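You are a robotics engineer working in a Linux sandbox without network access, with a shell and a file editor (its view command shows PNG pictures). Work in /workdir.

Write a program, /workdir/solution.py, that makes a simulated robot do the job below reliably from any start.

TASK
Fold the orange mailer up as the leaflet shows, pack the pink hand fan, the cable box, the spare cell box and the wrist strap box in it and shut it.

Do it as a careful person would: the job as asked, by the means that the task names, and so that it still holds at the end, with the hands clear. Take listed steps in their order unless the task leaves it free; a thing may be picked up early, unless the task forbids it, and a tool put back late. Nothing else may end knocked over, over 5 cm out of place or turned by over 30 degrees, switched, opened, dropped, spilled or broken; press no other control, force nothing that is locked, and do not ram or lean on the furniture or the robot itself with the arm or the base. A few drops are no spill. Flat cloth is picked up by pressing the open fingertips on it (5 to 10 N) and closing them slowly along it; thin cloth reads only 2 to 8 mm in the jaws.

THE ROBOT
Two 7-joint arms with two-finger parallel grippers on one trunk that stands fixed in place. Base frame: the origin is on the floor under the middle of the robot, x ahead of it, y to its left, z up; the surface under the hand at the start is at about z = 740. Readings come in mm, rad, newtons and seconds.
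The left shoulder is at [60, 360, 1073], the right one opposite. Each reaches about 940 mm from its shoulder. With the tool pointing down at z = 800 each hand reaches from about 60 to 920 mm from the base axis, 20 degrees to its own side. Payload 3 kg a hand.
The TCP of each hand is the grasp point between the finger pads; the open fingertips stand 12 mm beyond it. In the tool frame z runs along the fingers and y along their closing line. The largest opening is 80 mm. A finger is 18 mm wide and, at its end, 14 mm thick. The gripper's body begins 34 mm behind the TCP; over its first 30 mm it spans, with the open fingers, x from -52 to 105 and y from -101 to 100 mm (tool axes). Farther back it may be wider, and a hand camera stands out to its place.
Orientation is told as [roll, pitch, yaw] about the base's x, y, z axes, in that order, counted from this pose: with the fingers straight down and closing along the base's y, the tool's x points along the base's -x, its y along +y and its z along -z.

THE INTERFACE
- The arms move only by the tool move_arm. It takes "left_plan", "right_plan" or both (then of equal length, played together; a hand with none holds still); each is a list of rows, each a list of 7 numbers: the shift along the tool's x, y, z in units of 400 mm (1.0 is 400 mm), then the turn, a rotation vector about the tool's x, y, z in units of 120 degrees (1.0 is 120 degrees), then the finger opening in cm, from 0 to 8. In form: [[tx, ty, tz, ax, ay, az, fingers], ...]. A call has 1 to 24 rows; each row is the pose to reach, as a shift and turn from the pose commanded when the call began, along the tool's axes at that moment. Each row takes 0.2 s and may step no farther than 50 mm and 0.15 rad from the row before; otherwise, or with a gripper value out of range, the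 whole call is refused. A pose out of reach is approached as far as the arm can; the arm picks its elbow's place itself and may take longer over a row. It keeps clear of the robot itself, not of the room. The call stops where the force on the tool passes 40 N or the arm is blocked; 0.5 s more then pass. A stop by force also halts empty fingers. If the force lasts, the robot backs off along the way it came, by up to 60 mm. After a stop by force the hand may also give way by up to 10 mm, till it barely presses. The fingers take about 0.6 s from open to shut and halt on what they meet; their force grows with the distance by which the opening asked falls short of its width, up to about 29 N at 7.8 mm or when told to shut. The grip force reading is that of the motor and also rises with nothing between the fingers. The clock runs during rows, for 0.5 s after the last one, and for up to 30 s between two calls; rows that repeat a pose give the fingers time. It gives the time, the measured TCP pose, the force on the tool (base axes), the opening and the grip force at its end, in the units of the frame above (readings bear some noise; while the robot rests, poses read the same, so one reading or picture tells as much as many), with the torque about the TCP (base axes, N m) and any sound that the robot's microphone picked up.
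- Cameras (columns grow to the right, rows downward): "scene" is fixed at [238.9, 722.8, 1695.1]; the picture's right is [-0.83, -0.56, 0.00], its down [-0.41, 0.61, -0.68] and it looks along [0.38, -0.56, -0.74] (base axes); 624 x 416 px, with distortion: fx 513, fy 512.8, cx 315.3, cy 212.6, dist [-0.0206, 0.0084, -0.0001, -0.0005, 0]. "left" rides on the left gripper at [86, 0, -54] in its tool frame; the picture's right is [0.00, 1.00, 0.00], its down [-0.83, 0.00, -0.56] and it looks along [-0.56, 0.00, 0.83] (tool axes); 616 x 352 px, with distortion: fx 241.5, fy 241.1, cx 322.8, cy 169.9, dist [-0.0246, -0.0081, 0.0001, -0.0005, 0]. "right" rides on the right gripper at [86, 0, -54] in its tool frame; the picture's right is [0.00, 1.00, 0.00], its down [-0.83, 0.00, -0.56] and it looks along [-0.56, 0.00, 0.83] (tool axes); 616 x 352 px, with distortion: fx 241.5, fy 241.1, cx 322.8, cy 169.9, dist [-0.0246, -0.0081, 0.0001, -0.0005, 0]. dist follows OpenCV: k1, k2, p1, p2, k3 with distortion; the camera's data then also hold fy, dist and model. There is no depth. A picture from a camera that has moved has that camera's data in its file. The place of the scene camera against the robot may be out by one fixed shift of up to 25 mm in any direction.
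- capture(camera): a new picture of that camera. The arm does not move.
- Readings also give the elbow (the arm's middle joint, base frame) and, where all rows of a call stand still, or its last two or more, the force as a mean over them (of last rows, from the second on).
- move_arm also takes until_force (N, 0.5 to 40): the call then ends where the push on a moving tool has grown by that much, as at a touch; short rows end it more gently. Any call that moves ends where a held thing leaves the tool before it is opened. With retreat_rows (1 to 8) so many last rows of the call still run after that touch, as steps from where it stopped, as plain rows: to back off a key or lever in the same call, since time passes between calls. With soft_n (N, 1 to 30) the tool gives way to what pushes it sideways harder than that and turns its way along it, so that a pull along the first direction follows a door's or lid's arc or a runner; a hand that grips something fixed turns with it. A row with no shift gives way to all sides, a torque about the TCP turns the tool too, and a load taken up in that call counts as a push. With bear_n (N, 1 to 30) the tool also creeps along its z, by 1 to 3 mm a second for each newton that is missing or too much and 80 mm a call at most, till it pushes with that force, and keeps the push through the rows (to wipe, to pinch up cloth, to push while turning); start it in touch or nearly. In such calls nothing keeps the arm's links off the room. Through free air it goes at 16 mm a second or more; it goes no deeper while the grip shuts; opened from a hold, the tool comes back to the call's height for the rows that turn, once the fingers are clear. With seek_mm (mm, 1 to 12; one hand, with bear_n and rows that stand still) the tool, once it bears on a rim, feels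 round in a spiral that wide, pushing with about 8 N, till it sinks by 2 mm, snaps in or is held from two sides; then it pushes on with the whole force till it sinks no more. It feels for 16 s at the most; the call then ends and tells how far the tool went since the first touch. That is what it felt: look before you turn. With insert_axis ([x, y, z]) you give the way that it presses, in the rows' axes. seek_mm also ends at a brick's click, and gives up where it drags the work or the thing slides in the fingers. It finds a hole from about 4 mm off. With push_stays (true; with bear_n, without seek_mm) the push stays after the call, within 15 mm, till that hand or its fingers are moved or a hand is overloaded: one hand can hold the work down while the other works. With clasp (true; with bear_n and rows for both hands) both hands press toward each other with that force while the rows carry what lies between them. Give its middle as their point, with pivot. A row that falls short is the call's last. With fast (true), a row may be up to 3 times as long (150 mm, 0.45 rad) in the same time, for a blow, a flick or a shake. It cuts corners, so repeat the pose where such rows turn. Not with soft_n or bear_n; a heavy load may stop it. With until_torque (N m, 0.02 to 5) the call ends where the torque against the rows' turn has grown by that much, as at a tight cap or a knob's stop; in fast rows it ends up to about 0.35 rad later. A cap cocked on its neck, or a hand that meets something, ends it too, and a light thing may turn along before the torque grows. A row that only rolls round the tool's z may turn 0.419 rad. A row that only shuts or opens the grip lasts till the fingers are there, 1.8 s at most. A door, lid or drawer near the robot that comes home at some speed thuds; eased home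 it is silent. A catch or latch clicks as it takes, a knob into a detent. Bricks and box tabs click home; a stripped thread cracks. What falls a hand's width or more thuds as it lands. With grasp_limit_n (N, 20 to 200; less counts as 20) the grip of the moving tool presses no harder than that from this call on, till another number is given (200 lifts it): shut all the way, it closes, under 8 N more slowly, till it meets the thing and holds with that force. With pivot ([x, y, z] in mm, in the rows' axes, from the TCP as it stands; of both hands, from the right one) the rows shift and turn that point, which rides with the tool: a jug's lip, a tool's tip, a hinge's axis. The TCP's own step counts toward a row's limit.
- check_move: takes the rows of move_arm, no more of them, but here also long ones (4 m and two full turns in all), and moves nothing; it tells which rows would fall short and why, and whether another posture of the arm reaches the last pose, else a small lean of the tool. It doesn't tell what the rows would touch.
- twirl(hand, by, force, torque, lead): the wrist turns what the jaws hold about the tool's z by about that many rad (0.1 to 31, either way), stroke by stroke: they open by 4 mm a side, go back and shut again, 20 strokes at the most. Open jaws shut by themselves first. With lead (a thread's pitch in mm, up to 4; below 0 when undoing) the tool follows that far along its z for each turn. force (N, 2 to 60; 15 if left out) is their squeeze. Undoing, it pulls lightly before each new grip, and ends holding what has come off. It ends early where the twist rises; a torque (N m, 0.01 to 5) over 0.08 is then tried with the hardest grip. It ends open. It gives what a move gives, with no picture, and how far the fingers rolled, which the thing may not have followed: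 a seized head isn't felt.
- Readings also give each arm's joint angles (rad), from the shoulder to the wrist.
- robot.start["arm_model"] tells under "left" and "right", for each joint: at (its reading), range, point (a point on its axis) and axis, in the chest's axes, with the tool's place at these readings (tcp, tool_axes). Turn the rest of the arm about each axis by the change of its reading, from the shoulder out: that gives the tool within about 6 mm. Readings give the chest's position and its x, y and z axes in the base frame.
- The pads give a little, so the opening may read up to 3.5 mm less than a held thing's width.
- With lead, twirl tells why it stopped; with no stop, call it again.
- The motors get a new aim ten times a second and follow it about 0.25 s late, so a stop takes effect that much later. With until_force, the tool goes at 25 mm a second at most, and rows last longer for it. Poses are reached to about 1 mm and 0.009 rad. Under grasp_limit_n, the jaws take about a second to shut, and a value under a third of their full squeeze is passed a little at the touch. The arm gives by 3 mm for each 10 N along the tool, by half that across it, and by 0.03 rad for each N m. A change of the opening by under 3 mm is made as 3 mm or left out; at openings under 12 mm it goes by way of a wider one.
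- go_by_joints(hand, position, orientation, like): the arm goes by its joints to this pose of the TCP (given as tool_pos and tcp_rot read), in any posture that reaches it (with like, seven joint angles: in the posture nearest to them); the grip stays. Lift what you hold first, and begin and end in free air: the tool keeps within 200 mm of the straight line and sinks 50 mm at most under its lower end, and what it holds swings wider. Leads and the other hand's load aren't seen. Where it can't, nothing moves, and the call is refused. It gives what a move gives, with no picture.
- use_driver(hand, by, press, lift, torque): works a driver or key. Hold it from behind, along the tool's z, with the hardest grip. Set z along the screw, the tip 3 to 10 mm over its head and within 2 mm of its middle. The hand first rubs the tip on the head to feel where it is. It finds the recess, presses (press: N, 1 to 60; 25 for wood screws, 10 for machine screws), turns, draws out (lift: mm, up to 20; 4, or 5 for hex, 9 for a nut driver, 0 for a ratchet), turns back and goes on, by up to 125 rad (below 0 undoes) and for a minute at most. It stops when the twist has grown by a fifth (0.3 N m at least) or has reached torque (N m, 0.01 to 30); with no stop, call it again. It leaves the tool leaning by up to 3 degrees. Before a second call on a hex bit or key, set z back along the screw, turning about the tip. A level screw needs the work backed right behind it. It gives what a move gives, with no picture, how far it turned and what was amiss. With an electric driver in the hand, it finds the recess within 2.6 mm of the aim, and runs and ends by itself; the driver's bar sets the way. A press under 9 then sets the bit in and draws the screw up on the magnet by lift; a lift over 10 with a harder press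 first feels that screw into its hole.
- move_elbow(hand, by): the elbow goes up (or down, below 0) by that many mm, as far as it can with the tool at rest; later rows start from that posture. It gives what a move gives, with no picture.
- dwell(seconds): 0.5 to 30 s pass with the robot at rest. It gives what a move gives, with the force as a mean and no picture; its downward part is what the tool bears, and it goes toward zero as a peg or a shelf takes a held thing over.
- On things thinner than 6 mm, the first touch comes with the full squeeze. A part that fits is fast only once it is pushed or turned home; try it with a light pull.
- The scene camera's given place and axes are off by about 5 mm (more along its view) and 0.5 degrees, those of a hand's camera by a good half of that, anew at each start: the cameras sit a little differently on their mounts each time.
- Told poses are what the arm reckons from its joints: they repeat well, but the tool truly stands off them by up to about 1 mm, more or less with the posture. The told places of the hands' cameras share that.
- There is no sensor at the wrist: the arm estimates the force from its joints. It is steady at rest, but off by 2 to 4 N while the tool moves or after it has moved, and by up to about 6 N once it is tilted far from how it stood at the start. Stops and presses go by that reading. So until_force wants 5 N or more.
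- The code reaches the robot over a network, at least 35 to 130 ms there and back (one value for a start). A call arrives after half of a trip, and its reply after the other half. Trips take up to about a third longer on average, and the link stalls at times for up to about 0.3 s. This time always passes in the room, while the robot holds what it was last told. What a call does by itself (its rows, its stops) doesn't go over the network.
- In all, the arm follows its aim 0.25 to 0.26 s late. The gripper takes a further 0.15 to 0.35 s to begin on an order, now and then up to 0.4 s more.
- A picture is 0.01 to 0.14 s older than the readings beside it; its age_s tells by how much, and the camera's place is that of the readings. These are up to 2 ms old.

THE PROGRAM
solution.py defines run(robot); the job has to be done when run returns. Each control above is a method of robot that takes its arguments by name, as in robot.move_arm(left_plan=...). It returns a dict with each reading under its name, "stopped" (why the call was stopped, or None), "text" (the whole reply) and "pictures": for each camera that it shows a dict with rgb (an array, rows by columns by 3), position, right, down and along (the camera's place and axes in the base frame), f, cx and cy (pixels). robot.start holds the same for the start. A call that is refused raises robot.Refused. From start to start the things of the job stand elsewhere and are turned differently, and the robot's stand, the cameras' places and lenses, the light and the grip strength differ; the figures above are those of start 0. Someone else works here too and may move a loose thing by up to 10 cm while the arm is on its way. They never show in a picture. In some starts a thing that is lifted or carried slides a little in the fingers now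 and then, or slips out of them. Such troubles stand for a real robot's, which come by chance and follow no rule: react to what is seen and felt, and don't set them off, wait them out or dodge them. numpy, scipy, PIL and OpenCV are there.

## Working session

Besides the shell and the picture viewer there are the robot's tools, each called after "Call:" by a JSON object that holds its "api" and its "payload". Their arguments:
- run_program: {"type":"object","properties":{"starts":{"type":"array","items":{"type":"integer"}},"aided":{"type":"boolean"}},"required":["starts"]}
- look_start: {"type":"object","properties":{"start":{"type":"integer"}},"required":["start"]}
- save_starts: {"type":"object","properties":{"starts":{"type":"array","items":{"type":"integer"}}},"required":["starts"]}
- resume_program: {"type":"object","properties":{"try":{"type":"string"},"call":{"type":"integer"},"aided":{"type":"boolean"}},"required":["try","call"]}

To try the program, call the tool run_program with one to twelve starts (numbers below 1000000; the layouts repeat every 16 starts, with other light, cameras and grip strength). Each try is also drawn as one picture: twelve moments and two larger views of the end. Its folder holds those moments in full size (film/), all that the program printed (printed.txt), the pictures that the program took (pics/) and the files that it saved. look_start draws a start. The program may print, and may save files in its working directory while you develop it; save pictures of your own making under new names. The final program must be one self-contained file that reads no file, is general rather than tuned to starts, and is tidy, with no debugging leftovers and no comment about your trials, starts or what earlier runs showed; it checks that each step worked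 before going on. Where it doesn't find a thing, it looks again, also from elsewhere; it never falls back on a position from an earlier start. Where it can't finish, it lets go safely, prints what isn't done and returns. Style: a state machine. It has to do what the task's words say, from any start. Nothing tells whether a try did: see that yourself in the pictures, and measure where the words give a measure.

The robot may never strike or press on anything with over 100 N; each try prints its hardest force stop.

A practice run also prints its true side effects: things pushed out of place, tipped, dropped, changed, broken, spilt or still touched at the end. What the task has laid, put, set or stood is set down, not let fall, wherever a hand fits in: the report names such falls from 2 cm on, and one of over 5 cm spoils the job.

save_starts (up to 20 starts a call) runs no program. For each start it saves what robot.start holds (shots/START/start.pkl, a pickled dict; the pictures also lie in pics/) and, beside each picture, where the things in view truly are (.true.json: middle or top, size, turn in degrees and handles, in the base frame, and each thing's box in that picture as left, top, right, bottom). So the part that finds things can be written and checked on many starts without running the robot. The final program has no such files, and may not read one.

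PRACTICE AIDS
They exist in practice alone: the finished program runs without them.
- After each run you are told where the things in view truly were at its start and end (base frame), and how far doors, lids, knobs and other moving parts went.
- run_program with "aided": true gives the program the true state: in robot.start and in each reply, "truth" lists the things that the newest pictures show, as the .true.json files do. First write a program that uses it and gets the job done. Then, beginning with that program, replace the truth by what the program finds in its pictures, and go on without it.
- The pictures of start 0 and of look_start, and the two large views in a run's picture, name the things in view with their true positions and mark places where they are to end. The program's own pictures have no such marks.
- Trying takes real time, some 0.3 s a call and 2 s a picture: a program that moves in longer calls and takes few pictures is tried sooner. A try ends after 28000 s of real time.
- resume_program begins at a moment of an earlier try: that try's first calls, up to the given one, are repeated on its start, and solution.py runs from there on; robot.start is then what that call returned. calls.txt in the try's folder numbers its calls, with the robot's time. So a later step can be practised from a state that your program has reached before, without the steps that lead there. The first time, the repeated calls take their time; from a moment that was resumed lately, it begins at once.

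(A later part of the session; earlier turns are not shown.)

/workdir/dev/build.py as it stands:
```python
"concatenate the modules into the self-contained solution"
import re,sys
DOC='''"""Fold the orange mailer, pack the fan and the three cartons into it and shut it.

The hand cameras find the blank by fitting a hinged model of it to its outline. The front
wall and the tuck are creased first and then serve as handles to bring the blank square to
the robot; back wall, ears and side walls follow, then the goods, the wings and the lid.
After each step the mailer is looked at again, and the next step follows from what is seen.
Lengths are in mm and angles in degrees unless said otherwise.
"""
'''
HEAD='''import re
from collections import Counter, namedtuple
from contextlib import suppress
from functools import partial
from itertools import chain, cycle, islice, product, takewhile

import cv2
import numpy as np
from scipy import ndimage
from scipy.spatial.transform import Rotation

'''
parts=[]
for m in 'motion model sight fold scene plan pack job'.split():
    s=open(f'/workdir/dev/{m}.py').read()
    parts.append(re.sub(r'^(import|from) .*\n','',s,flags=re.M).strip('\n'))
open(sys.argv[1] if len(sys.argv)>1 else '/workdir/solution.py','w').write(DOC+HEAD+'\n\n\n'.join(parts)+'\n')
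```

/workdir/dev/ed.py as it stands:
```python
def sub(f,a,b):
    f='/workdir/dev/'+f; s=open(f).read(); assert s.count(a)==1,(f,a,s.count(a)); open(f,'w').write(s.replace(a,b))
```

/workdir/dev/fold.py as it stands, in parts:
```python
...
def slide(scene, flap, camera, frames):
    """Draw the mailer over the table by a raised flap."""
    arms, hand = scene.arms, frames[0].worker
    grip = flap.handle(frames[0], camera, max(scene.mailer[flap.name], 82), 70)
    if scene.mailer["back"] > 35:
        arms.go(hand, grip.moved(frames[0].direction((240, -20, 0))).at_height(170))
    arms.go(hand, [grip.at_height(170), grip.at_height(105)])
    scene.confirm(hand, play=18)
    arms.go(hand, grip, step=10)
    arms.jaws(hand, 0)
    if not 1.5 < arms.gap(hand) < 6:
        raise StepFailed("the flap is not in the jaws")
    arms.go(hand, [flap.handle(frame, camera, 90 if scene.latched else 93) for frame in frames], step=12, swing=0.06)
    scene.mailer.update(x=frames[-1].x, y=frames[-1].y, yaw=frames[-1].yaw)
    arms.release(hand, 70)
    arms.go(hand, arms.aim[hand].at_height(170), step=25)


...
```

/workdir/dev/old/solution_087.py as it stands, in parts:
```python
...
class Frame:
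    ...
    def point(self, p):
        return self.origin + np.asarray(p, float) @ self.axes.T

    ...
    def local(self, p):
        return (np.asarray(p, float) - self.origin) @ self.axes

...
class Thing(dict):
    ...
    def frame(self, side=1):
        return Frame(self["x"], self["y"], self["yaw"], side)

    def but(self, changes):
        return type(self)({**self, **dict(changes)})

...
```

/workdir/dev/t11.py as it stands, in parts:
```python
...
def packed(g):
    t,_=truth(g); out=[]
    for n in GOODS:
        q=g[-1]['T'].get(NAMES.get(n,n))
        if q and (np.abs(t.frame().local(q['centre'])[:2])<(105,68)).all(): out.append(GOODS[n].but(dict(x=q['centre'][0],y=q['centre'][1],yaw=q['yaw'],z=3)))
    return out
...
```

```bash
cd /workdir; cmp solution.py dev/old/solution_087.py && echo same087; cat dev/pack.py
```

```text
same087
from plan import *
# ---------------------------------------------------------------- packing
# The gripper is as wide as the box, so it leans to bring its fingertips down to the floor.

SLOTS = (-66, 21.5), (-13, 11), (47, -16)    # places for the cartons along the front wall, with the hand's lean at each


def take(scene, name, packing):
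    """Grip one of the goods, looking at it on the way down. Returns the hand, the grip and its pose."""
    arms, lift, looks = scene.arms, 90, 0
    while True:
        hand, grip, pose = Planner(scene).grip(name)
        if not grip or packing and not grip.packs:
            raise StepFailed(f"the hand can't get at the {name}")
        if not lift:
            break
        if looks == 0:
            arms.go(hand, pose.at_height(200))
        if lift > 50:
            arms.go(hand, arms.aim[hand].at_height(pose.p[2] - TABLE_Z + lift))
        arms.go(hand, [pose.moved(lift * UP)] * 3, step=25)
        looks += 1
        if looks > 7:
            raise StepFailed(f"the {name} does not keep its place")
        lift = 90 if scene.follow(hand, name) > 8 else 36 if lift > 50 else 0
    arms.go(hand, pose.moved(32 * UP))
    arms.go(hand, pose, until_force=8)
    arms.jaws(hand, grip.squeeze)
    if not arms.holds(hand) or abs(arms.gap(hand) - grip.width) > 4:
        raise StepFailed(f"the {name} is not in the jaws")
    arms.trails[hand] = [arms.aim[hand]]
    return hand, grip, arms.aim[hand]


def let_go(arms, hand, grip):
    arms.trails.clear()
    arms.jaws(hand, grip.width + 6)
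    arms.go(hand, arms.aim[hand].moved(-24 * arms.aim[hand].R[:, 2]), step=6)
    arms.go(hand, arms.aim[hand].at_height(135), step=20)


def park(scene, name, claims):
    """Set one of the goods down where it is out of the way."""
    arms = scene.arms
    hand, grip, pose = take(scene, name, packing=False)
    place, there = Planner(scene).parking(name, hand, pose, claims)
    del scene.goods[name]
    arms.go(hand, [pose.moved(40 * UP), there.moved(40 * UP), there.moved(12 * UP)], step=18)
    arms.go(hand, there.moved(UP), step=3)
    let_go(arms, hand, grip)
    scene.goods[name] = place


def carry_to(arms, hand, frame, pose):
    """Take the load round the upright lid and in over a side wall."""
    lifted = arms.aim[hand].at_height(pose.p[2] - TABLE_Z)
    way = [upright(frame, (330 * MIRROR[hand], y, pose.p[2] - TABLE_Z - 7), frame.axes.T @ pose.R[:, 0], pose.gap)
           for y in (frame.local(lifted.p)[1], -50)]
    arms.go(hand, [lifted, *way, pose], step=25)


def pack_fan(scene, name):
    arms = scene.arms
    hand, grip, _ = take(scene, name, packing=True)
    frame = scene.mailer.frame(-MIRROR[hand])
    del scene.goods[name]

    def over_box(y, z, gap=0):
        Q = turn(OUT, 12) @ turn(REAR, 8)
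        return frame.pose((-15, y, z), Q @ -UP, Q @ -OUT, gap)

    carry_to(arms, hand, frame.on(1), over_box(-42, 135))
    arms.go(hand, [over_box(-23, 125), over_box(-22, 90)], step=10)
    arms.go(hand, over_box(-22, 48), step=4)
    arms.trails.clear()
    arms.jaws(hand, 26)
    arms.wait(0.5)
    arms.go(hand, over_box(-22, 70, 26), step=5)
    arms.go(hand, [over_box(-30, 100, 26), over_box(-60, 130, 26)])
    return hand


def push_fan_back(scene, fan):
    """Slide the fan against the back wall, which leaves the front of the box to the cartons."""
    arms = scene.arms
    frame = scene.mailer.frame(1 if cosd(fan["yaw"] - scene.mailer["yaw"]) > 0 else -1)
    way = [upright(frame, p, gap=50) for p in ((290, -50, 150), (-15, -52, 120))]
    arms.go(frame.worker, way)
    arms.go(frame.worker, upright(frame, (-15, -52, 36), gap=50), step=9)
    arms.go(frame.worker, upright(frame, (-15, 12, 36), gap=50), step=6)
    arms.go(frame.worker, [upright(frame, p, gap=50) for p in ((-15, 0, 36), (-15, -10, 130))], step=20)
    return frame.worker


def pack_carton(scene, name):
    """Set a carton down in the first slot that is free, or else in the one with the most room."""
    arms, frame = scene.arms, scene.mailer.frame()
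    hand, grip, _ = take(scene, name, packing=True)
    taken = vec(*(x for good in scene.packed.values() if isinstance(good, Carton) for x in frame.local(good.cloud())[:, 0]))
    x, roll = max(SLOTS, key=lambda slot: np.abs(taken - slot[0]).min(initial=28))
    y = np.interp(scene.goods.pop(name)["size"][0], [50, 60, 70], [-29, -24, -21])

    def over_slot(z):
        return frame.pose((x, y, z), leaning(-OUT, roll), -REAR, grip.squeeze)

    floor = CARD + 1.5 + grip.tips[2] * cosd(roll) + grip.width / 2 * abs(sind(roll))
    carry_to(arms, hand, frame, over_slot(floor + 95))
    arms.go(hand, over_slot(floor + 52), step=12)
    try:
        arms.go(hand, over_slot(floor), step=4, until_force=14)
    except StepFailed:                       # it may touch down early, having slid in the jaws or come on another carton
        if not arms.holds(hand) or arms.pose(hand).p[2] > over_slot(floor + 30).p[2]:
            raise
    let_go(arms, hand, grip)
    return hand


def look_inside(scene, hand):
    """Take stock of the open box, from further places as long as something is missed."""
    frame = scene.mailer.frame(MIRROR[hand])
    scene.arms.go(hand, Pose(frame.point((0, -50, 150)), scene.arms.aim[hand].R, 80))
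    scene.packed = {}
    for x in (15, -20, -55):
        views = scene.views_from({hand: upright(frame, (x, -50, 140), OUT)})
        for name in scene.missing():
            found = find_good(views, GOODS[name].but({"z": CARD}), lambda p: (np.abs(frame.local(p)[:2]) < (105, 68)).all(),
                              whole=False, least=0.33)
            if found:
                scene.packed[name] = found
        if not scene.missing():
            break
    scene.arms.go(hand, upright(frame, (270, -50, 200), OUT))
```

```bash
cd /workdir; cat dev/scene.py; cat dev/inside.py; cat dev/ends.py
```

```text
from itertools import cycle
from sight import *
from fold import *


class Scene:
    """What the robot knows of the table, and the looks that keep it true."""

    def __init__(self, arms):
        self.arms = arms
        self.mounts, self.gains = {hand: np.zeros(6) for hand in HANDS}, {}
        self.middle = Frame(500, 0, -90)
        self.viewpoints = cycle([(0, 0), (110, 0), (50, 70), (170, 40)])
        self.mailer = self.ground = self.doubted = None
        self.goods, self.packed, self.latched = {}, {}, set()
        self.hold_trim = 0                   # how much farther out than it looks the held wall was felt to be

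    def view(self, hand):
        view = View(self.arms.robot.capture(camera=hand)["pictures"][hand], self.arms.pose(hand), self.mounts[hand])
        if hand not in self.gains:
            self.gains[hand] = view.white_balance()
        view.rgb *= self.gains[hand]
        return view

    def both_sides(self, spot, fingers, camera):
        return {frame.worker: frame.pose(spot, fingers, camera, 80) for frame in map(self.middle.on, SIDES)}

    def flanking(self, y):
        """High on either side of the mailer, the cameras on it."""
        return self.both_sides((300, y, 260), leaning(-OUT, 15), OUT)

    def rest(self):
        with suppress(OutOfReach):
            self.arms.together(self.flanking(20))
        for hand, pose in self.flanking(20).items():
            self.arms.unwind(hand, pose)

    def views_from(self, poses):
        self.arms.together({hand: [pose, pose] for hand, pose in poses.items()})
        self.arms.true_aims()
        return [self.view(hand) for hand in poses]

    def wide_views(self):
        """Pictures of the whole table, taken from other places each time."""
        x, y = next(self.viewpoints)
        return (self.views_from(self.both_sides((230 + x, y - 100, 330), -UP, -REAR)) + self.views_from(self.flanking(20))
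                + self.views_from(self.both_sides((250 + x, y + 60, 330), -UP, REAR)))

    def survey(self):
        """Find the flat blank, true the cameras on it, and find the goods and the free table."""
        views = self.wide_views()
        blank = Mailer(dict.fromkeys(PANELS, 0.0), colour="orange", x=self.middle.x + 40, y=self.middle.y, yaw=0)
        blank = fit(views, search_place(views, blank, 294, 180))
        blank = fit(views, blank, mounts=list(self.mounts.values()), searches=(6, 4, 3, 3))
        if agreement(views, blank) < 0.9:
            raise StepFailed("no flat mailer is in sight")
        self.find_goods(views)
        self.ground = Ground(views[:2] + views[4:], [blank, *self.goods.values()])
        self.goods = {name: good for name, good in self.goods.items() if self.on_table(good.frame().origin)}
        self.mailer = blank

    def on_table(self, point):
        return self.ground.bears(point) if self.ground else 200 < point[0] < 920 and abs(point[1]) < 700

    def on_bare_table(self, point):
        return self.on_table(point) and not (self.ground and self.ground.is_covered(point))

    def missing(self):
        return [name for name in GOODS if name not in self.goods and name not in self.packed]

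    def find_goods(self, views):
        for name in self.missing():
            found = find_good(views, GOODS[name], self.on_bare_table) or find_good(views, GOODS[name], self.on_table)
            if found:
                self.goods[name] = found

    def follow(self, hand, name):
        """Look at one of the goods from close by. Returns how far it is from where it was thought to be."""
        views, before = [self.view(hand)], self.goods.pop(name)
        there = before.frame().origin
        nearby = find_good(views, GOODS[name], lambda p: self.on_bare_table(p) and np.linalg.norm(p - there) < 170, whole=False)
        found = max(fit(views, before, searches=(8, 5, 3, 3)), nearby or before, key=lambda good: agreement(views, good, 10))
        if agreement(views, found, 10) < 0.5:
            raise StepFailed(f"the {name} is no longer there")
        self.goods[name] = found
        return np.linalg.norm(found.frame().origin - there)

    def track(self, expected):
        """Look at the mailer from rest; expected holds the likely angles of the creases just worked on.
        Pictures that don't add up, as when it moved between them, are taken once more."""
        self.middle = Frame(np.clip(self.mailer["x"], 470, 580), np.clip(self.mailer["y"], -110, 60), -90)
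        for _ in range(2):
            views = self.views_from(self.flanking(-90)) if self.mailer.but(expected)["back"] > 35 else []
            self.rest()
            views = [view.ignore(self.packed.values()) for view in views + self.views_from(self.flanking(20))]
            seen = locate_mailer(views, self.mailer, expected)
            if agreement(views, seen, 30) > 0.89:
                break
        self.mailer = seen
        self.latched = {side for side in self.latched if self.mailer["outer", side] > 78}
        self.mailer.update({(name, side): 90 for name in SIDE_WALL for side in self.latched})

    def glance(self, hand, expected):
        """Measure some creases of the mailer while it is held fast."""
        seen = refit_mailer([self.view(hand)], self.mailer.but(expected), expected)
        self.mailer.update({name: seen[name] for name in expected})

    def confirm(self, hand, play=9):
        """Make sure, just before touching it, that the mailer is still where it was.
        A doubt that the wider look has just cleared up is not raised again."""
        views, there = [self.view(hand).ignore(self.packed.values())], self.mailer.frame().origin
        cleared, self.doubted = self.doubted is not None and np.linalg.norm(there - self.doubted) < 5, None
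        shift = np.linalg.norm(fit(views, self.mailer).frame().origin - there)
        if not cleared and (shift > play or agreement(views, self.mailer, 30) < 0.75):
            self.doubted = there
            raise StepFailed("the mailer has been moved")
"montage of the last look into the open box of each try of a batch"
import sys,glob,json,cv2,numpy as np
ims=[]
for d in sorted(glob.glob(f'/workdir/runs/{sys.argv[1]}_start*')):
    best=None
    for f in sorted(glob.glob(d+'/pics/*t.json'),key=lambda f:int(f.split('/')[-1].split('_')[0])):
        j=json.load(open(f)); p=j['position']; a=j['along']
        if abs(p[2]-946)<4 and abs(a[2]+0.83)<0.02 and abs(a[0])<0.15 and abs(p[1])<230: best=f
    im=cv2.imread(best[:-4]+'png')[10:300,190:500]; im=cv2.resize(im,None,fx=1.1,fy=1.1,interpolation=cv2.INTER_CUBIC)
    cv2.putText(im,d.split('start')[-1]+' '+best.split('/')[-1][:-5],(3,14),0,0.5,(0,255,255),1); ims.append(im)
while len(ims)%4: ims.append(0*ims[0])
cv2.imwrite('/workdir/v/m.png',np.vstack([np.hstack(ims[i:i+4]) for i in range(0,len(ims),4)]))
"montage of the shut mailer, seen from both sides, for each try of a batch"
import sys,glob,json,cv2,numpy as np
ims=[]
for d in sorted(glob.glob(f'/workdir/runs/{sys.argv[1]}_start*')):
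    fs=sorted(glob.glob(d+'/pics/*t.png'),key=lambda f:int(f.split('/')[-1].split('_')[0]))[-4:-2]
    for f in fs:
        x=(215 if 'right' in f else 275); im=cv2.imread(f)[120:270,x-20:x+170]; im=cv2.resize(im,None,fx=1.2,fy=1.2,interpolation=cv2.INTER_CUBIC)
        cv2.putText(im,d.split('start')[-1],(3,14),0,0.5,(0,255,255),1); ims.append(im)
while len(ims)%6: ims.append(0*ims[0])
cv2.imwrite('/workdir/v/e.png',np.vstack([np.hstack(ims[i:i+6]) for i in range(0,len(ims),6)]))
```

```bash
cd /workdir; ls runs/101_start8008/pics | tr '\n' ' ' | cut -c1-1500; python dev/inside.py 101; grep -n "seen" runs/100_start8008/log.txt | tail -8 | cut -c1-170
```

```text
597_left.json 597_left.png 600_right.json 600_right.png 608_right.json 608_right.png 609_left.json 609_left.png 612_right.json 612_right.png 613_left.json 613_left.png 616_right.json 616_right.png 624_right.json 624_right.png 625_left.json 625_left.png 628_right.json 628_right.png 629_left.json 629_left.png 632_right.json 632_right.png 633_left.json 633_left.png 636_right.json 636_right.png 637_left.json 637_left.png 641_right.json 641_right.png 643_right.json 643_right.png 653_right.json 653_right.png 654_left.json 654_left.png 657_right.json 657_right.png 658_left.json 658_left.png 660_right.json 660_right.png 661_left.json 661_left.png 664_right.json 664_right.png 665_left.json 665_left.png 669_right.json 669_right.png 671_right.json 671_right.png 678_right.json 678_right.png 686_right.json 686_right.png 689_right.json 689_right.png 690_left.json 690_left.png 697_right.json 697_right.png 698_left.json 698_left.png 701_right.json 701_right.png 710_right.json 710_right.png 711_left.json 711_left.png 714_right.json 714_right.png 715_left.json 715_left.png 718_right.json 718_right.png 726_right.json 726_right.png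 727_left.json 727_left.png 730_right.json 730_right.png 731_left.json 731_left.png 733_right.json 733_right.png 734_left.json 734_left.png 737_right.json 737_right.png 738_left.json 738_left.png 740_left.json 740_left.png 751_right.json 751_right.png 752_left.json 752_left.png 756_right.json 756_right.png 757_left.json 757_left.png 759_right.json 759_right.png 760_lef
336:  seen 490,-37,-90 agree 0.94 err 0.5,2.2,-0.4  hand[-6, -23]
352:  seen 490,-37,-90 agree 0.94 err 0.6,2.2,-0.4  hand[-6, 26]
375:  seen 490,-37,-91 agree 0.93 err 0.7,1.6,-0.5  hand[-7, 27] spar[-82, -21]
392:  seen 490,-37,-91 agree 0.93 err 0.8,2.1,-0.5 
414:  seen 490,-36,-90 agree 0.93 err 0.7,2.8,-0.5  hand[-6, 27] spar[-63, -21] cabl[-23, -25]
440:  seen 490,-37,-91 agree 0.92 err 0.6,2.4,-0.5 
454:  seen 490,-36,-90 agree 0.92 err 0.7,2.8,-0.4 
471:  seen 490,-36,-90 agree 0.93 err 0.7,2.7,-0.5 
```

View /workdir/v/m.png

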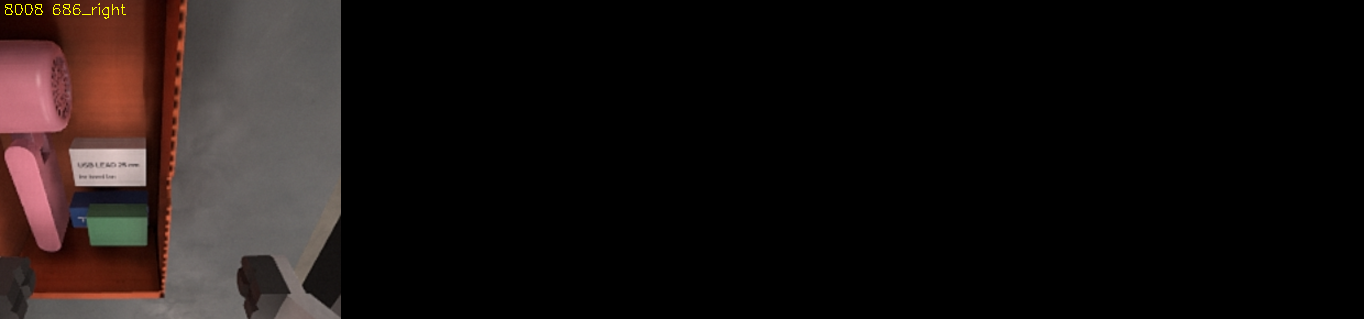

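```bash
cd /workdir; cat dev/model.py
```

```text
from collections import namedtuple
from motion import *
# ---------------------------------------------------------------- the things

CARD = 3.0


def slab(outline, low, high):
    """The corners of an upright convex prism."""
    return np.array([(x, y, z) for z in (low, high) for x, y in outline], float)


def rectangle(x0, x1, y0, y1):
    return [(x0, y0), (x1, y0), (x1, y1), (x0, y1)]


def die_cut():
    """The blank's panels as name: (parent, point on the crease, crease axis, corners).
    X runs along the base's long side and Y toward the lid; side panels carry their side."""
    tuck = [(97.5, 278.7), (97.5, 327), (94.5, 337), (87, 344.5), (77, 347.3)]
    ear = [(110, 72), (175.3, 72), (175.3, 126), (150, 139.5), (110, 142)]
    wing = [(102.3, 146), (120, 150), (135.5, 160.5), (150, 176), (167.7, 204), (167.7, 248.5), (102.3, 272)]
    panels = {"base": (None, (0, 0), (1, 0), rectangle(-113.2, 113.2, -69, 69)),
              "front": ("base", (0, -69), (-1, 0), rectangle(-110, 110, -144.6, -69)),
              "back": ("base", (0, 69), (1, 0), rectangle(-110, 110, 69, 144)),
              "lid": ("back", (0, 144), (1, 0), rectangle(-102.3, 102.3, 144, 278.7)),
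              "tuck": ("lid", (0, 278.7), (1, 0), tuck + [(-x, y) for x, y in tuck[::-1]])}
    for s in SIDES:
        for name, parent, crease, outline in (
                ("front ear", "front", 110, [(x, -y) for x, y in ear]),
                ("back ear", "back", 110, ear),
                ("wing", "lid", 102.3, wing),
                ("outer", "base", 113.2, rectangle(113.2, 188.4, -70.5, 70.5)),
                ("rim", ("outer", s), 188.4, rectangle(188.4, 195, -68, 68)),
                ("inner", ("rim", s), 195, [(195, -66.5), (268.7, -63.7), (268.7, 63.7), (195, 66.5)])):
            panels[name, s] = (parent, (s * crease, 0), (0, -s), [(s * x, y) for x, y in outline])
    return {name: (parent, vec(*crease, CARD / 2), vec(*axis, 0), slab(outline, 0, CARD))
            for name, (parent, crease, axis, outline) in panels.items()}


PANELS = die_cut()
SIDE_WALL = ("outer", "rim", "inner", "back ear", "front ear")
PLACE = ("x", "y", "yaw")
Grip = namedtuple("Grip", "tips camera width squeeze packs")


class Thing(dict):
    """What is known of a thing: its place on the table and the figures of its shape."""

    def frame(self, side=1):
        return Frame(self["x"], self["y"], self["yaw"], side)

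    def but(self, changes):
        return type(self)({**self, **dict(changes)})

    def moved(self, shift):
        return self.but({"x": self["x"] + shift[0], "y": self["y"] + shift[1]})

    def solids(self):
        frame = self.frame()
        return [frame.point(corners) + UP * self.get("z", 0) for corners in self.shape()]

    def bounds(self):
        """Boxes around the parts, in the thing's own frame."""
        return [(corners.min(0), corners.max(0)) for corners in self.shape()]

    def cloud(self):
        """Points spread over the tops of the parts."""
        points = [(x, y, high[2] + self.get("z", 0)) for low, high in self.bounds()
                  for x in (low[0], *sweep(low[0], high[0], 15)) for y in (low[1], *sweep(low[1], high[1], 15))]
        return self.frame().point(points)


class Mailer(Thing):
    """Also holds the angle of every crease, under the name of the panel that it carries."""

    def shape(self):
        placed = {None: (np.eye(3), np.zeros(3))}
        for name, (parent, crease, axis, _) in PANELS.items():
            R, shift = placed[parent]
            folded = R @ turn(axis, self[name]) if self[name] else R
            placed[name] = folded, shift + (R - folded) @ crease
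        return [panel[3] @ placed[name][0].T + placed[name][1] for name, panel in PANELS.items()]


class Carton(Thing):
    """A small box; its size is given as it lies: length, width, height."""

    period = 180

    def shape(self):
        length, width, height = self["size"]
        return [slab(rectangle(-length / 2, length / 2, -width / 2, width / 2), 0, height)]

    def postures(self):
        a, b, c = sorted(self["size"], reverse=True)
        return [self.but({"size": size}) for size in dict.fromkeys([(a, b, c), (a, c, b), (b, c, a)])]

    def grips(self):
        """The jaws stop just under the width, since the cartons are soft."""
        length, width, height = self["size"]
        return [Grip(vec(0, 0, max(7.5, height - 36)), vec(*camera, 0), span, span - 3, span == width)
                for camera, span in (((1, 0), width), ((-1, 0), width), ((0, 1), length), ((0, -1), length))]


class Fan(Thing):
    """The fan lies on the rim of its head and the end of its handle, the head toward X."""

    period = 360

    def shape(self):
        ring = [(cosd(a), sind(a)) for a in range(0, 360, 20)]
        head = slab([(59 + 27.5 * c, 27.5 + 27.5 * s) for c, s in ring], -27.5, 27.5)
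        handle = slab([(-86, 6), (-80, 0), (30, 8), (27, 47), (-82, 40), (-87, 34)], -10.7, 10.7)
        return [head[:, [0, 2, 1]], handle[:, [0, 2, 1]] + vec(0, self["offset"], 0)]

    def postures(self):
        return [self.but({"offset": offset}) for offset in (4.0, -4.0)]

    def grips(self):
        return [Grip(vec(-15, self["offset"], 31), vec(camera, 0, 0), 21.5, 0, camera < 0) for camera in SIDES]


GOODS = {"hand fan": Fan(colour="pink", offset=4.0),
         "spare cell box": Carton(colour="blue", size=(70, 24, 24)),
         "cable box": Carton(colour="white", size=(60, 36, 20)),
         "wrist strap box": Carton(colour="green", size=(50, 34, 18))}
```

```bash
cd /workdir; cat dev/motion.py
```

```text
import re
from contextlib import suppress

import numpy as np
from scipy.spatial.transform import Rotation

HANDS = ("left", "right")
SIDES = (1, -1)
MIRROR = {"left": -1, "right": 1}
ROWS = 22                                    # per call, which keeps its turn under half a circle
TABLE_Z = 740.0
TIP = 12.0                                   # fingertips beyond the TCP
SHOULDER = {"left": np.array([60.0, 360.0]), "right": np.array([60.0, -360.0])}
TOOL_DOWN = np.diag([-1.0, 1.0, -1.0])
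UP = np.array([0.0, 0.0, 1.0])


class StepFailed(Exception):
    """A step did not have its effect; the state machine decides what follows."""


class OutOfReach(StepFailed):
    """An arm could not follow its rows in the posture that it has."""


def sind(a):
    return np.sin(np.radians(a))


def cosd(a):
    return np.cos(np.radians(a))


def vec(*v):
    return np.array(v, float)


def unit(v):
    return np.asarray(v, float) / np.linalg.norm(v)


def turn(axis, degrees):
    return Rotation.from_rotvec(unit(axis) * np.radians(degrees)).as_matrix()


def wrap(degrees, period=360.0):
    return (degrees + period / 2) % period - period / 2


def sweep(a, b, step):
    """Values from a (left out) to b, no farther apart than step."""
    return np.linspace(a, b, max(1, int(np.ceil(abs(b - a) / step))) + 1)[1:]


class Pose:
    """A TCP pose in the base frame, with the opening of the jaws in mm."""

    def __init__(self, p, R, gap):
        self.p, self.R, self.gap = np.array(p, float), R, float(gap)

    def moved(self, shift):
        return Pose(self.p + shift, self.R, self.gap)

    def opened(self, gap):
        return Pose(self.p, self.R, gap)

    def turned(self, axis, degrees):
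        return Pose(self.p, self.R @ turn(axis, degrees), self.gap)

    def at_height(self, z):
        return self.moved(UP * (TABLE_Z + z - self.p[2]))


def toward_shoulder(hand, pose):
    return np.r_[unit(SHOULDER[hand] - pose.p[:2]), 0]


def spare_reach(hand, pose):
    """How much farther, in mm, the arm could stretch at this pose."""
    wrist = pose.p - 210 * pose.R[:, 2] - np.r_[SHOULDER[hand], 1073.0]
    along = wrist @ pose.R[:, 2]
    return 715 - np.hypot(np.sqrt(wrist @ wrist - along ** 2) - 88, along)


def twist(hand, pose):
    """How far the camera has turned outward from facing the robot, within the wrist's range."""
    return 75 + wrap(MIRROR[hand] * np.degrees(np.arctan2(-pose.R[1, 0], -pose.R[0, 0])) - 75)


def turn_between(hand, a, b):
    """The rotation vector from one pose to another, the long way round where the wrist needs it."""
    short, change = Rotation.from_matrix(a.R.T @ b.R).as_rotvec(), twist(hand, b) - twist(hand, a)
    if abs(change) > 150 and change * MIRROR[hand] * (a.R @ short)[2] < 0:
        return short - 2 * np.pi * unit(short)
    return short


def comfortable(hand, pose, spare):
    """Whether a pose with the fingers roughly down leaves the arm stretch, room and wrist twist."""
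    wrist = (pose.p - 210 * pose.R[:, 2])[:2] - SHOULDER[hand]
    bearing = MIRROR[hand] * np.degrees(np.arctan2(wrist[1], wrist[0]))
    yaw, radius = twist(hand, pose), np.linalg.norm(wrist)
    bent_back = np.degrees(np.arccos(min(1, -pose.R[2, 2]))) * (pose.R[:2, 2] @ wrist > 0)
    return (spare_reach(hand, pose) > spare and radius > 303 + spare / 2 and wrist[0] > 170 + spare
            and bent_back < radius / 10 - 3 and -80 < yaw < 252 and -105 < yaw - bearing < 195)


class Frame:
    """A frame on the table top. With side -1 it is mirrored, so that one
    description of a fold serves both halves of the mailer and both hands."""

    def __init__(self, x, y, yaw, side=1):
        self.x, self.y, self.yaw, self.side = x, y, yaw, side
        self.origin = vec(x, y, TABLE_Z)
        self.axes = turn(UP, yaw) @ np.diag([side, 1.0, 1.0])
        self.worker, self.helper = HANDS[::-side]

    def on(self, side):
        return Frame(self.x, self.y, self.yaw, side)

    def point(self, p):
        return self.origin + np.asarray(p, float) @ self.axes.T

    def direction(self, d):
        return self.axes @ np.asarray(d, float)

    def local(self, p):
        return (np.asarray(p, float) - self.origin) @ self.axes

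    def pose(self, p, fingers, camera, gap, across=0.0, along=TIP):
        """The pose whose tool point (0, across, along) lies at p."""
        z = unit(self.direction(fingers))
        x = self.direction(camera)
        x = unit(x - z * (x @ z))
        R = np.column_stack([x, np.cross(z, x), z])
        return Pose(self.point(p) - R @ vec(0, self.side * across, along), R, gap)


class Arms:
    """Absolute moves of both arms on top of the robot's relative rows."""

    def __init__(self, robot):
        self.robot, self.reading = robot, robot.start
        self.aim = {hand: self.pose(hand) for hand in HANDS}
        self.clicks = 0
        self.trails = {}                     # the way that each loaded hand has come

    def pose(self, hand):
        R = Rotation.from_euler("xyz", self.reading[hand + "_tcp_rot"]).as_matrix() @ TOOL_DOWN
        return Pose(self.reading[hand + "_tool_pos"], R, np.clip(self.gap(hand), 0, 80))

    def gap(self, hand):
        return self.reading[hand + "_grip_width"]

    def force(self, hand):
        return np.array(self.reading[hand + "_contact_force"])

    def holds(self, hand):
        return self.reading[hand + "_grasp_force"] > 3.5 and self.gap(hand) > self.aim[hand].gap + 1

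    def go(self, hand, path, **options):
        return self.together({hand: path}, **options)

    def together(self, paths, step=40.0, swing=0.14, **options):
        """Lead hands through their waypoints in step; step and swing bound one row."""
        paths = {h: p if isinstance(p, list) else [p] for h, p in paths.items()}
        rows = {h: [self.aim[h]] for h in paths}
        for i in range(max(map(len, paths.values()))):
            legs = {h: (rows[h][-1], p[min(i, len(p) - 1)]) for h, p in paths.items()}
            turns = {h: turn_between(h, a, b) for h, (a, b) in legs.items()}
            count = max(max(np.linalg.norm(b.p - a.p) / step, np.linalg.norm(turns[h]) / swing)
                        for h, (a, b) in legs.items())
            for t in sweep(0, 1, 1 / max(count, 1)):
                for h, (a, b) in legs.items():
                    R = a.R @ Rotation.from_rotvec(turns[h] * t).as_matrix()
                    rows[h].append(Pose(a.p + (b.p - a.p) * t, R, b.gap))
        for first in range(1, max(map(len, rows.values())), ROWS):
            aims = dict(self.aim)
            stop = self._play({h: r[first:first + ROWS] for h, r in rows.items()}, options)
            row = re.search(r"row (\d+)", stop or "")
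            done = first + (int(row.group(1)) if row else 1 if stop else ROWS)
            for hand, trail in self.trails.items():
                trail += rows.get(hand, [])[first:done - bool(stop)]
            if stop and "held thing" in stop and not self.trails:
                rest = {h: rows[h][min(done, len(rows[h]) - 1):] if h in rows else [aims[h]] for h in HANDS}
                self.together({h: way[0] for h, way in rest.items()}, min(step, 2), swing, **options)
                return self.together(rest, step, swing, **options)
            if stop:
                raise (OutOfReach if "out of reach" in stop else StepFailed)(stop)

    def _play(self, rows, options):
        plans = {}
        for hand, poses in rows.items():
            a = self.aim[hand]
            plans[hand + "_plan"] = [
                np.r_[a.R.T @ (b.p - a.p) / 400,
                      Rotation.from_matrix(a.R.T @ b.R).as_rotvec() / np.radians(120),
                      b.gap / 10].tolist() for b in poses]
        self._take(self.robot.move_arm(**plans, **options))
        self.aim.update({hand: poses[-1] for hand, poses in rows.items()})
        if self.reading["stopped"]:
            self._settle(HANDS)
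            return self.reading["stopped"]
        short = re.findall(r"(left|right) hand out of reach\D*(\d+)", self.reading["text"])
        if any(np.linalg.norm(self.pose(hand).p - self.aim[hand].p) > 9 or int(row) < len(rows[hand]) for hand, row in short):
            self.aim.update({hand: poses[int(short[0][1]) - 1] for hand, poses in rows.items()})
            self._settle([hand for hand, _ in short])
            return f"row {short[0][1]} was out of reach"

    def _take(self, reading):
        self.reading = reading
        self.clicks += sum(line.count("click") for line in re.findall(r"heard:.*", reading["text"]))

    def _settle(self, hands):
        for hand in hands:
            self.aim[hand] = self.pose(hand).opened(self.aim[hand].gap)

    def unwind(self, hand, pose):
        """If the arm has wound itself round, come to this pose in the plain posture. A long way
        by the joints swings the hand wide, so it is made high above all that is on the table."""
        if self._winding(hand) > 1:
            with suppress(StepFailed, self.robot.Refused):
                self.go(hand, self.aim[hand].at_height(390))
                self._go_by_joints(hand, pose.at_height(390))
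                self.go(hand, pose)
        if self._winding(hand) >= 0.3 or np.linalg.norm(self.aim[hand].p - pose.p) >= 1:
            self._go_by_joints(hand, pose)

    def _winding(self, hand):
        """How far the upper arm has turned from the plain posture, in which the elbow stands a little outward."""
        return abs(self.reading[hand + "_joint angles"][2] - 0.3)

    def _go_by_joints(self, hand, pose):
        rot = Rotation.from_matrix(pose.R @ TOOL_DOWN).as_euler("xyz")
        bearing = MIRROR[hand] * np.arctan2(*(pose.p[:2] - SHOULDER[hand])[::-1])
        like = [bearing - 0.3, 0.0, 0.3, 2.4, 0.4, 0.9, bearing - np.radians(twist(hand, pose))]
        self._take(self.robot.go_by_joints(hand=hand, position=pose.p.tolist(), orientation=rot.tolist(), like=like))
        self.aim[hand] = pose.opened(self.aim[hand].gap)

    def swing_elbow(self, hand, by):
        """Lower an elbow that stands outward, which takes the forearm away from the other one, or raise it."""
        if np.prod(self.reading[hand + "_joint angles"][1:3]) > 0:
            self._take(self.robot.move_elbow(hand=hand, by=by))

    def jaws(self, hand, gap):
        self.go(hand, self.aim[hand].opened(gap))

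    def release(self, hand, gap=30):
        """Open, and twist a little so that no card clings to a pad."""
        free = self.aim[hand].opened(gap)
        self.go(hand, free)
        self.go(hand, [free.turned(UP, 10), free.turned(UP, 10), free])

    def wait(self, seconds):
        while seconds >= 0.5:
            self._take(self.robot.dwell(seconds=min(seconds, 30)))
            seconds -= 30

    def press(self, hand, touch, depth):
        """Ease down on a level surface met at the pose touch, and aim depth mm into it."""
        self.go(hand, touch.moved(6 * UP), step=14)
        self.bear_down(hand, touch, depth)
        if self.force(hand)[2] > 26:
            self.go(hand, self.aim[hand].moved(UP * (self.force(hand)[2] - 23) / 3))

    def still_presses(self, hand):
        """A jolt can make a hand give way without a word, so a lost press is first renewed."""
        if self.force(hand)[2] < 8:
            aim = self.aim[hand]
            self._settle([hand])
            self.go(hand, aim, step=2)
        return self.force(hand)[2] >= 8

    def bear_down(self, hand, touch, depth):
        """The arm gives way outward as it presses, so its aim is also drawn toward the shoulder."""
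        self.go(hand, [touch, touch.moved((0.37 * toward_shoulder(hand, touch) - UP) * depth)], step=2)

    def rise(self, height):
        self.together({hand: aim.at_height(max(height, aim.p[2] - TABLE_Z)) for hand, aim in self.aim.items()}, step=25)

    def draw_out(self, hand):
        """Open and pull back along the fingers; tells whether that went. A hand whose way is barred edges aside."""
        self.jaws(hand, max(self.pose(hand).gap, min(self.gap(hand) + 16, 50)))
        fingers = self.aim[hand].R[:, 2]
        with suppress(OutOfReach):
            self.go(hand, self.aim[hand].moved(10 * UP - fingers * (140 if fingers[2] > -0.5 else 45)), step=10)
            return True
        with suppress(OutOfReach):
            self.go(hand, self.aim[hand].moved(3 * UP + 20 * toward_shoulder(hand, self.aim[hand])), step=10)
        return False

    def back_off(self):
        """Put back what is carried, let go and draw the hands out of the work, the one that presses last."""
        trails, self.trails = self.trails, {}
        for hand, trail in trails.items():
            if self.holds(hand):             # after a stop the robot may have gone part of the way back by itself
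                way = trail[::-1]
                self.go(hand, way[np.argmin([np.linalg.norm(pose.p - self.aim[hand].p) for pose in way]):], step=12)
        at_work = sorted(HANDS, key=lambda hand: self.force(hand)[2])
        for _ in range(3):
            at_work = [hand for hand in at_work if not self.draw_out(hand)]
        self.rise(300)

    def true_aims(self):
        """In free air each hand stands where it is told to, whatever stops have done to its aim."""
        self._settle([hand for hand in HANDS if np.linalg.norm(self.pose(hand).p - self.aim[hand].p) > 2.5])
```

```bash
cd /workdir/dev; cat > /tmp/e1.py <<'EOF'
import sys; sys.path.insert(0,'/workdir/dev')
from ed import sub
sub('scene.py','''        self.mailer = seen
        self.latched =''','''        self.relocate(seen)
        self.latched =''')
sub('scene.py','''    def track(self, expected):
''','''    def relocate(self, mailer):
        """Take up a new place of the mailer; what is packed has gone along with it."""
        before, after = self.mailer.frame(), mailer.frame()
        for good in self.packed.values():
            x, y, _ = after.point(before.local(good.frame().origin))
            good.update(x=x, y=y, yaw=good["yaw"] + after.yaw - before.yaw)
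        self.mailer = mailer

    def track(self, expected):
''')
sub('fold.py','''    scene.mailer.update(x=frames[-1].x, y=frames[-1].y, yaw=frames[-1].yaw)
''','''    scene.relocate(scene.mailer.but({"x": frames[-1].x, "y": frames[-1].y, "yaw": frames[-1].yaw}))
''')
EOF
python /tmp/e1.py; cd /workdir; grep -n "scene.mailer = \|mailer = scene.mailer\|scene.mailer\b" dev/fold.py | head -20; python dev/build.py dev/old/solution_102.py; wc -l dev/old/solution_102.py; python -m pyflakes dev/old/solution_102.py 2>&1 | head; diff dev/old/solution_087.py dev/old/solution_102.py
```

```text
106:        rake, angle = self.rake(frame), scene.mailer[self.name]
131:    grip = flap.handle(frames[0], camera, max(scene.mailer[flap.name], 82), 70)
132:    if scene.mailer["back"] > 35:
141:    scene.relocate(scene.mailer.but({"x": frames[-1].x, "y": frames[-1].y, "yaw": frames[-1].yaw}))
167:    angle = scene.mailer["back"]
179:        scene.mailer.update(back=62, tuck=2)
314:        return np.dot((75.2, 6.6, 73.7), sind(np.cumsum([scene.mailer[name] for name in creases])))
316:    curl = scene.mailer[creases[1]] + scene.mailer[creases[2]]
402:    way_back, slope = hold_box(scene, frame), max(90 - scene.mailer["lid"], 25)
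435:    slope, tuck = 90 - scene.mailer["lid"], scene.mailer["tuck"]
1818 dev/old/solution_102.py
python3.13: No module named pyflakes
232,235c232,246
<         """If the arm has wound itself round, come to this pose in the plain posture,
<         in which the elbow stands a little outward when the hand reaches down."""
<         if 0 < self.reading[hand + "_joint angles"][2] < 0.6 and np.linalg.norm(self.aim[hand].p - pose.p) < 1:
<             return
---
>         """If the arm has wound itself round, come to this pose in the plain posture. A long way
>         by the joints swings the hand wide, so it is made high above all that is on the table."""
>         if self._winding(hand) > 1:
>             with suppress(StepFailed, self.robot.Refused):
>                 self.go(hand, self.aim[hand].at_height(390))
>                 self._go_by_joints(hand, pose.at_height(390))
>                 self.go(hand, pose)
>         if self._winding(hand) >= 0.3 or np.linalg.norm(self.aim[hand].p - pose.p) >= 1:
>             self._go_by_joints(hand, pose)
> 
>     def _winding(self, hand):
>         """How far the upper arm has turned from the plain posture, in which the elbow stands a little outward."""
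>         return abs(self.reading[hand + "_joint angles"][2] - 0.3)
> 
>     def _go_by_joints(self, hand, pose):
298,299c309,311
<             if self.holds(hand):
<                 self.go(hand, trail[::-1], step=12)
---
>             if self.holds(hand):             # after a stop the robot may have gone part of the way back by itself
>                 way = trail[::-1]
>                 self.go(hand, way[np.argmin([np.linalg.norm(pose.p - self.aim[hand].p) for pose in way]):], step=12)
852,853c864,865
<     arms.go(hand, [flap.handle(frame, camera) for frame in frames], step=12, swing=0.06)
<     scene.mailer.update(x=frames[-1].x, y=frames[-1].y, yaw=frames[-1].yaw)
---
>     arms.go(hand, [flap.handle(frame, camera, 90 if scene.latched else 93) for frame in frames], step=12, swing=0.06)
>     scene.relocate(scene.mailer.but({"x": frames[-1].x, "y": frames[-1].y, "yaw": frames[-1].yaw}))
917c929
<     arms.go(helper, clamp_pose(frame, 1, 14), step=3)
---
>     arms.bear_down(helper, clamp_pose(frame, 0, 14), 3)      # the palm is to bear the press, not the pads
921c933
<     arms.bear_down(helper, clamp_pose(frame, 0, 0), 9)
---
>     arms.bear_down(helper, arms.aim[helper], np.clip((25 - arms.force(helper)[2]) / 3, 3, 8))
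1260a1273,1280
>     def relocate(self, mailer):
>         """Take up a new place of the mailer; what is packed has gone along with it."""
>         before, after = self.mailer.frame(), mailer.frame()
>         for good in self.packed.values():
>             x, y, _ = after.point(before.local(good.frame().origin))
>             good.update(x=x, y=y, yaw=good["yaw"] + after.yaw - before.yaw)
>         self.mailer = mailer
> 
1262c1282,1283
<         """Look at the mailer from rest; expected holds the likely angles of the creases just worked on."""
---
>         """Look at the mailer from rest; expected holds the likely angles of the creases just worked on.
>         Pictures that don't add up, as when it moved between them, are taken once more."""
1264,1267c1285,1292
<         views = self.views_from(self.flanking(-90)) if self.mailer.but(expected)["back"] > 35 else []
<         self.rest()
<         views = [view.ignore(self.packed.values()) for view in views + self.views_from(self.flanking(20))]
<         self.mailer = locate_mailer(views, self.mailer, expected)
---
>         for _ in range(2):
>             views = self.views_from(self.flanking(-90)) if self.mailer.but(expected)["back"] > 35 else []
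>             self.rest()
>             views = [view.ignore(self.packed.values()) for view in views + self.views_from(self.flanking(20))]
>             seen = locate_mailer(views, self.mailer, expected)
>             if agreement(views, seen, 30) > 0.89:
>                 break
>         self.relocate(seen)
1423a1449,1458
>     def distance(self, name, frame):
>         """How far one of the goods would lie from the card with the mailer at this place."""
>         return clearance(self.mailer.bounds(), frame.local(self.clouds[name])).min()
> 
>     def way_aside(self, name):
>         """A short slide of the folded box that leaves the hand more room at one of the goods."""
>         zone = slide_zone(self.mailer, FLAPS[0])
>         goals = [self.mailer.moved((55 * cosd(a), 55 * sind(a))).frame() for a in range(0, 360, 45)]
>         return self.route(FLAPS[:1], sorted(goals, key=lambda f: self.hindrance(zone, [f]) - self.distance(name, f)))
> 
1478c1513
< SLOTS = {"spare cell box": (-66, -21, 21.5), "cable box": (-13, -24, 11), "wrist strap box": (47, -29, -16)}
---
> SLOTS = (-66, 21.5), (-13, 11), (47, -16)    # places for the cartons along the front wall, with the hand's lean at each
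1568a1604
>     """Set a carton down in the first slot that is free, or else in the one with the most room."""
1571,1572c1607,1609
<     x, y, roll = SLOTS[name]
<     del scene.goods[name]
---
>     taken = vec(*(x for good in scene.packed.values() if isinstance(good, Carton) for x in frame.local(good.cloud())[:, 0]))
>     x, roll = max(SLOTS, key=lambda slot: np.abs(taken - slot[0]).min(initial=28))
>     y = np.interp(scene.goods.pop(name)["size"][0], [50, 60, 70], [-29, -24, -21])
1579,1580c1616,1621
<     arms.go(hand, over_slot(floor + 25), step=12)
<     arms.go(hand, over_slot(floor), step=4)
---
>     arms.go(hand, over_slot(floor + 52), step=12)
>     try:
>         arms.go(hand, over_slot(floor), step=4, until_force=14)
>     except StepFailed:                       # it may touch down early, having slid in the jaws or come on another carton
>         if not arms.holds(hand) or arms.pose(hand).p[2] > over_slot(floor + 30).p[2]:
>             raise
1638c1679,1680
<         mark, play, spin = (250 * REAR, 15, 9) if mailer["back"] < 35 else (MIDDLE, 45, 14)
---
>         packing = len(self.scene.latched) == 2 and self.scene.goods
>         mark, play, spin = (250 * REAR, 15, 9) if mailer["back"] < 35 else (MIDDLE, 130 if packing else 45, 14)
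1682c1724,1725
<             return self.give_up
---
>             hemmed_in = [name for name in grips if planner.distance(name, mailer.frame()) < 70]
>             return self.attempt(self.move_mailer, *planner.way_aside(hemmed_in[0])) if hemmed_in else self.give_up
```

```bash
cd /workdir; cp dev/old/solution_102.py solution.py; python -c "import solution"; mkdir -p dev/old/m102; for f in motion model sight fold scene plan pack job; do cp dev/$f.py dev/old/m102/; done
```

```text
(no output)
```

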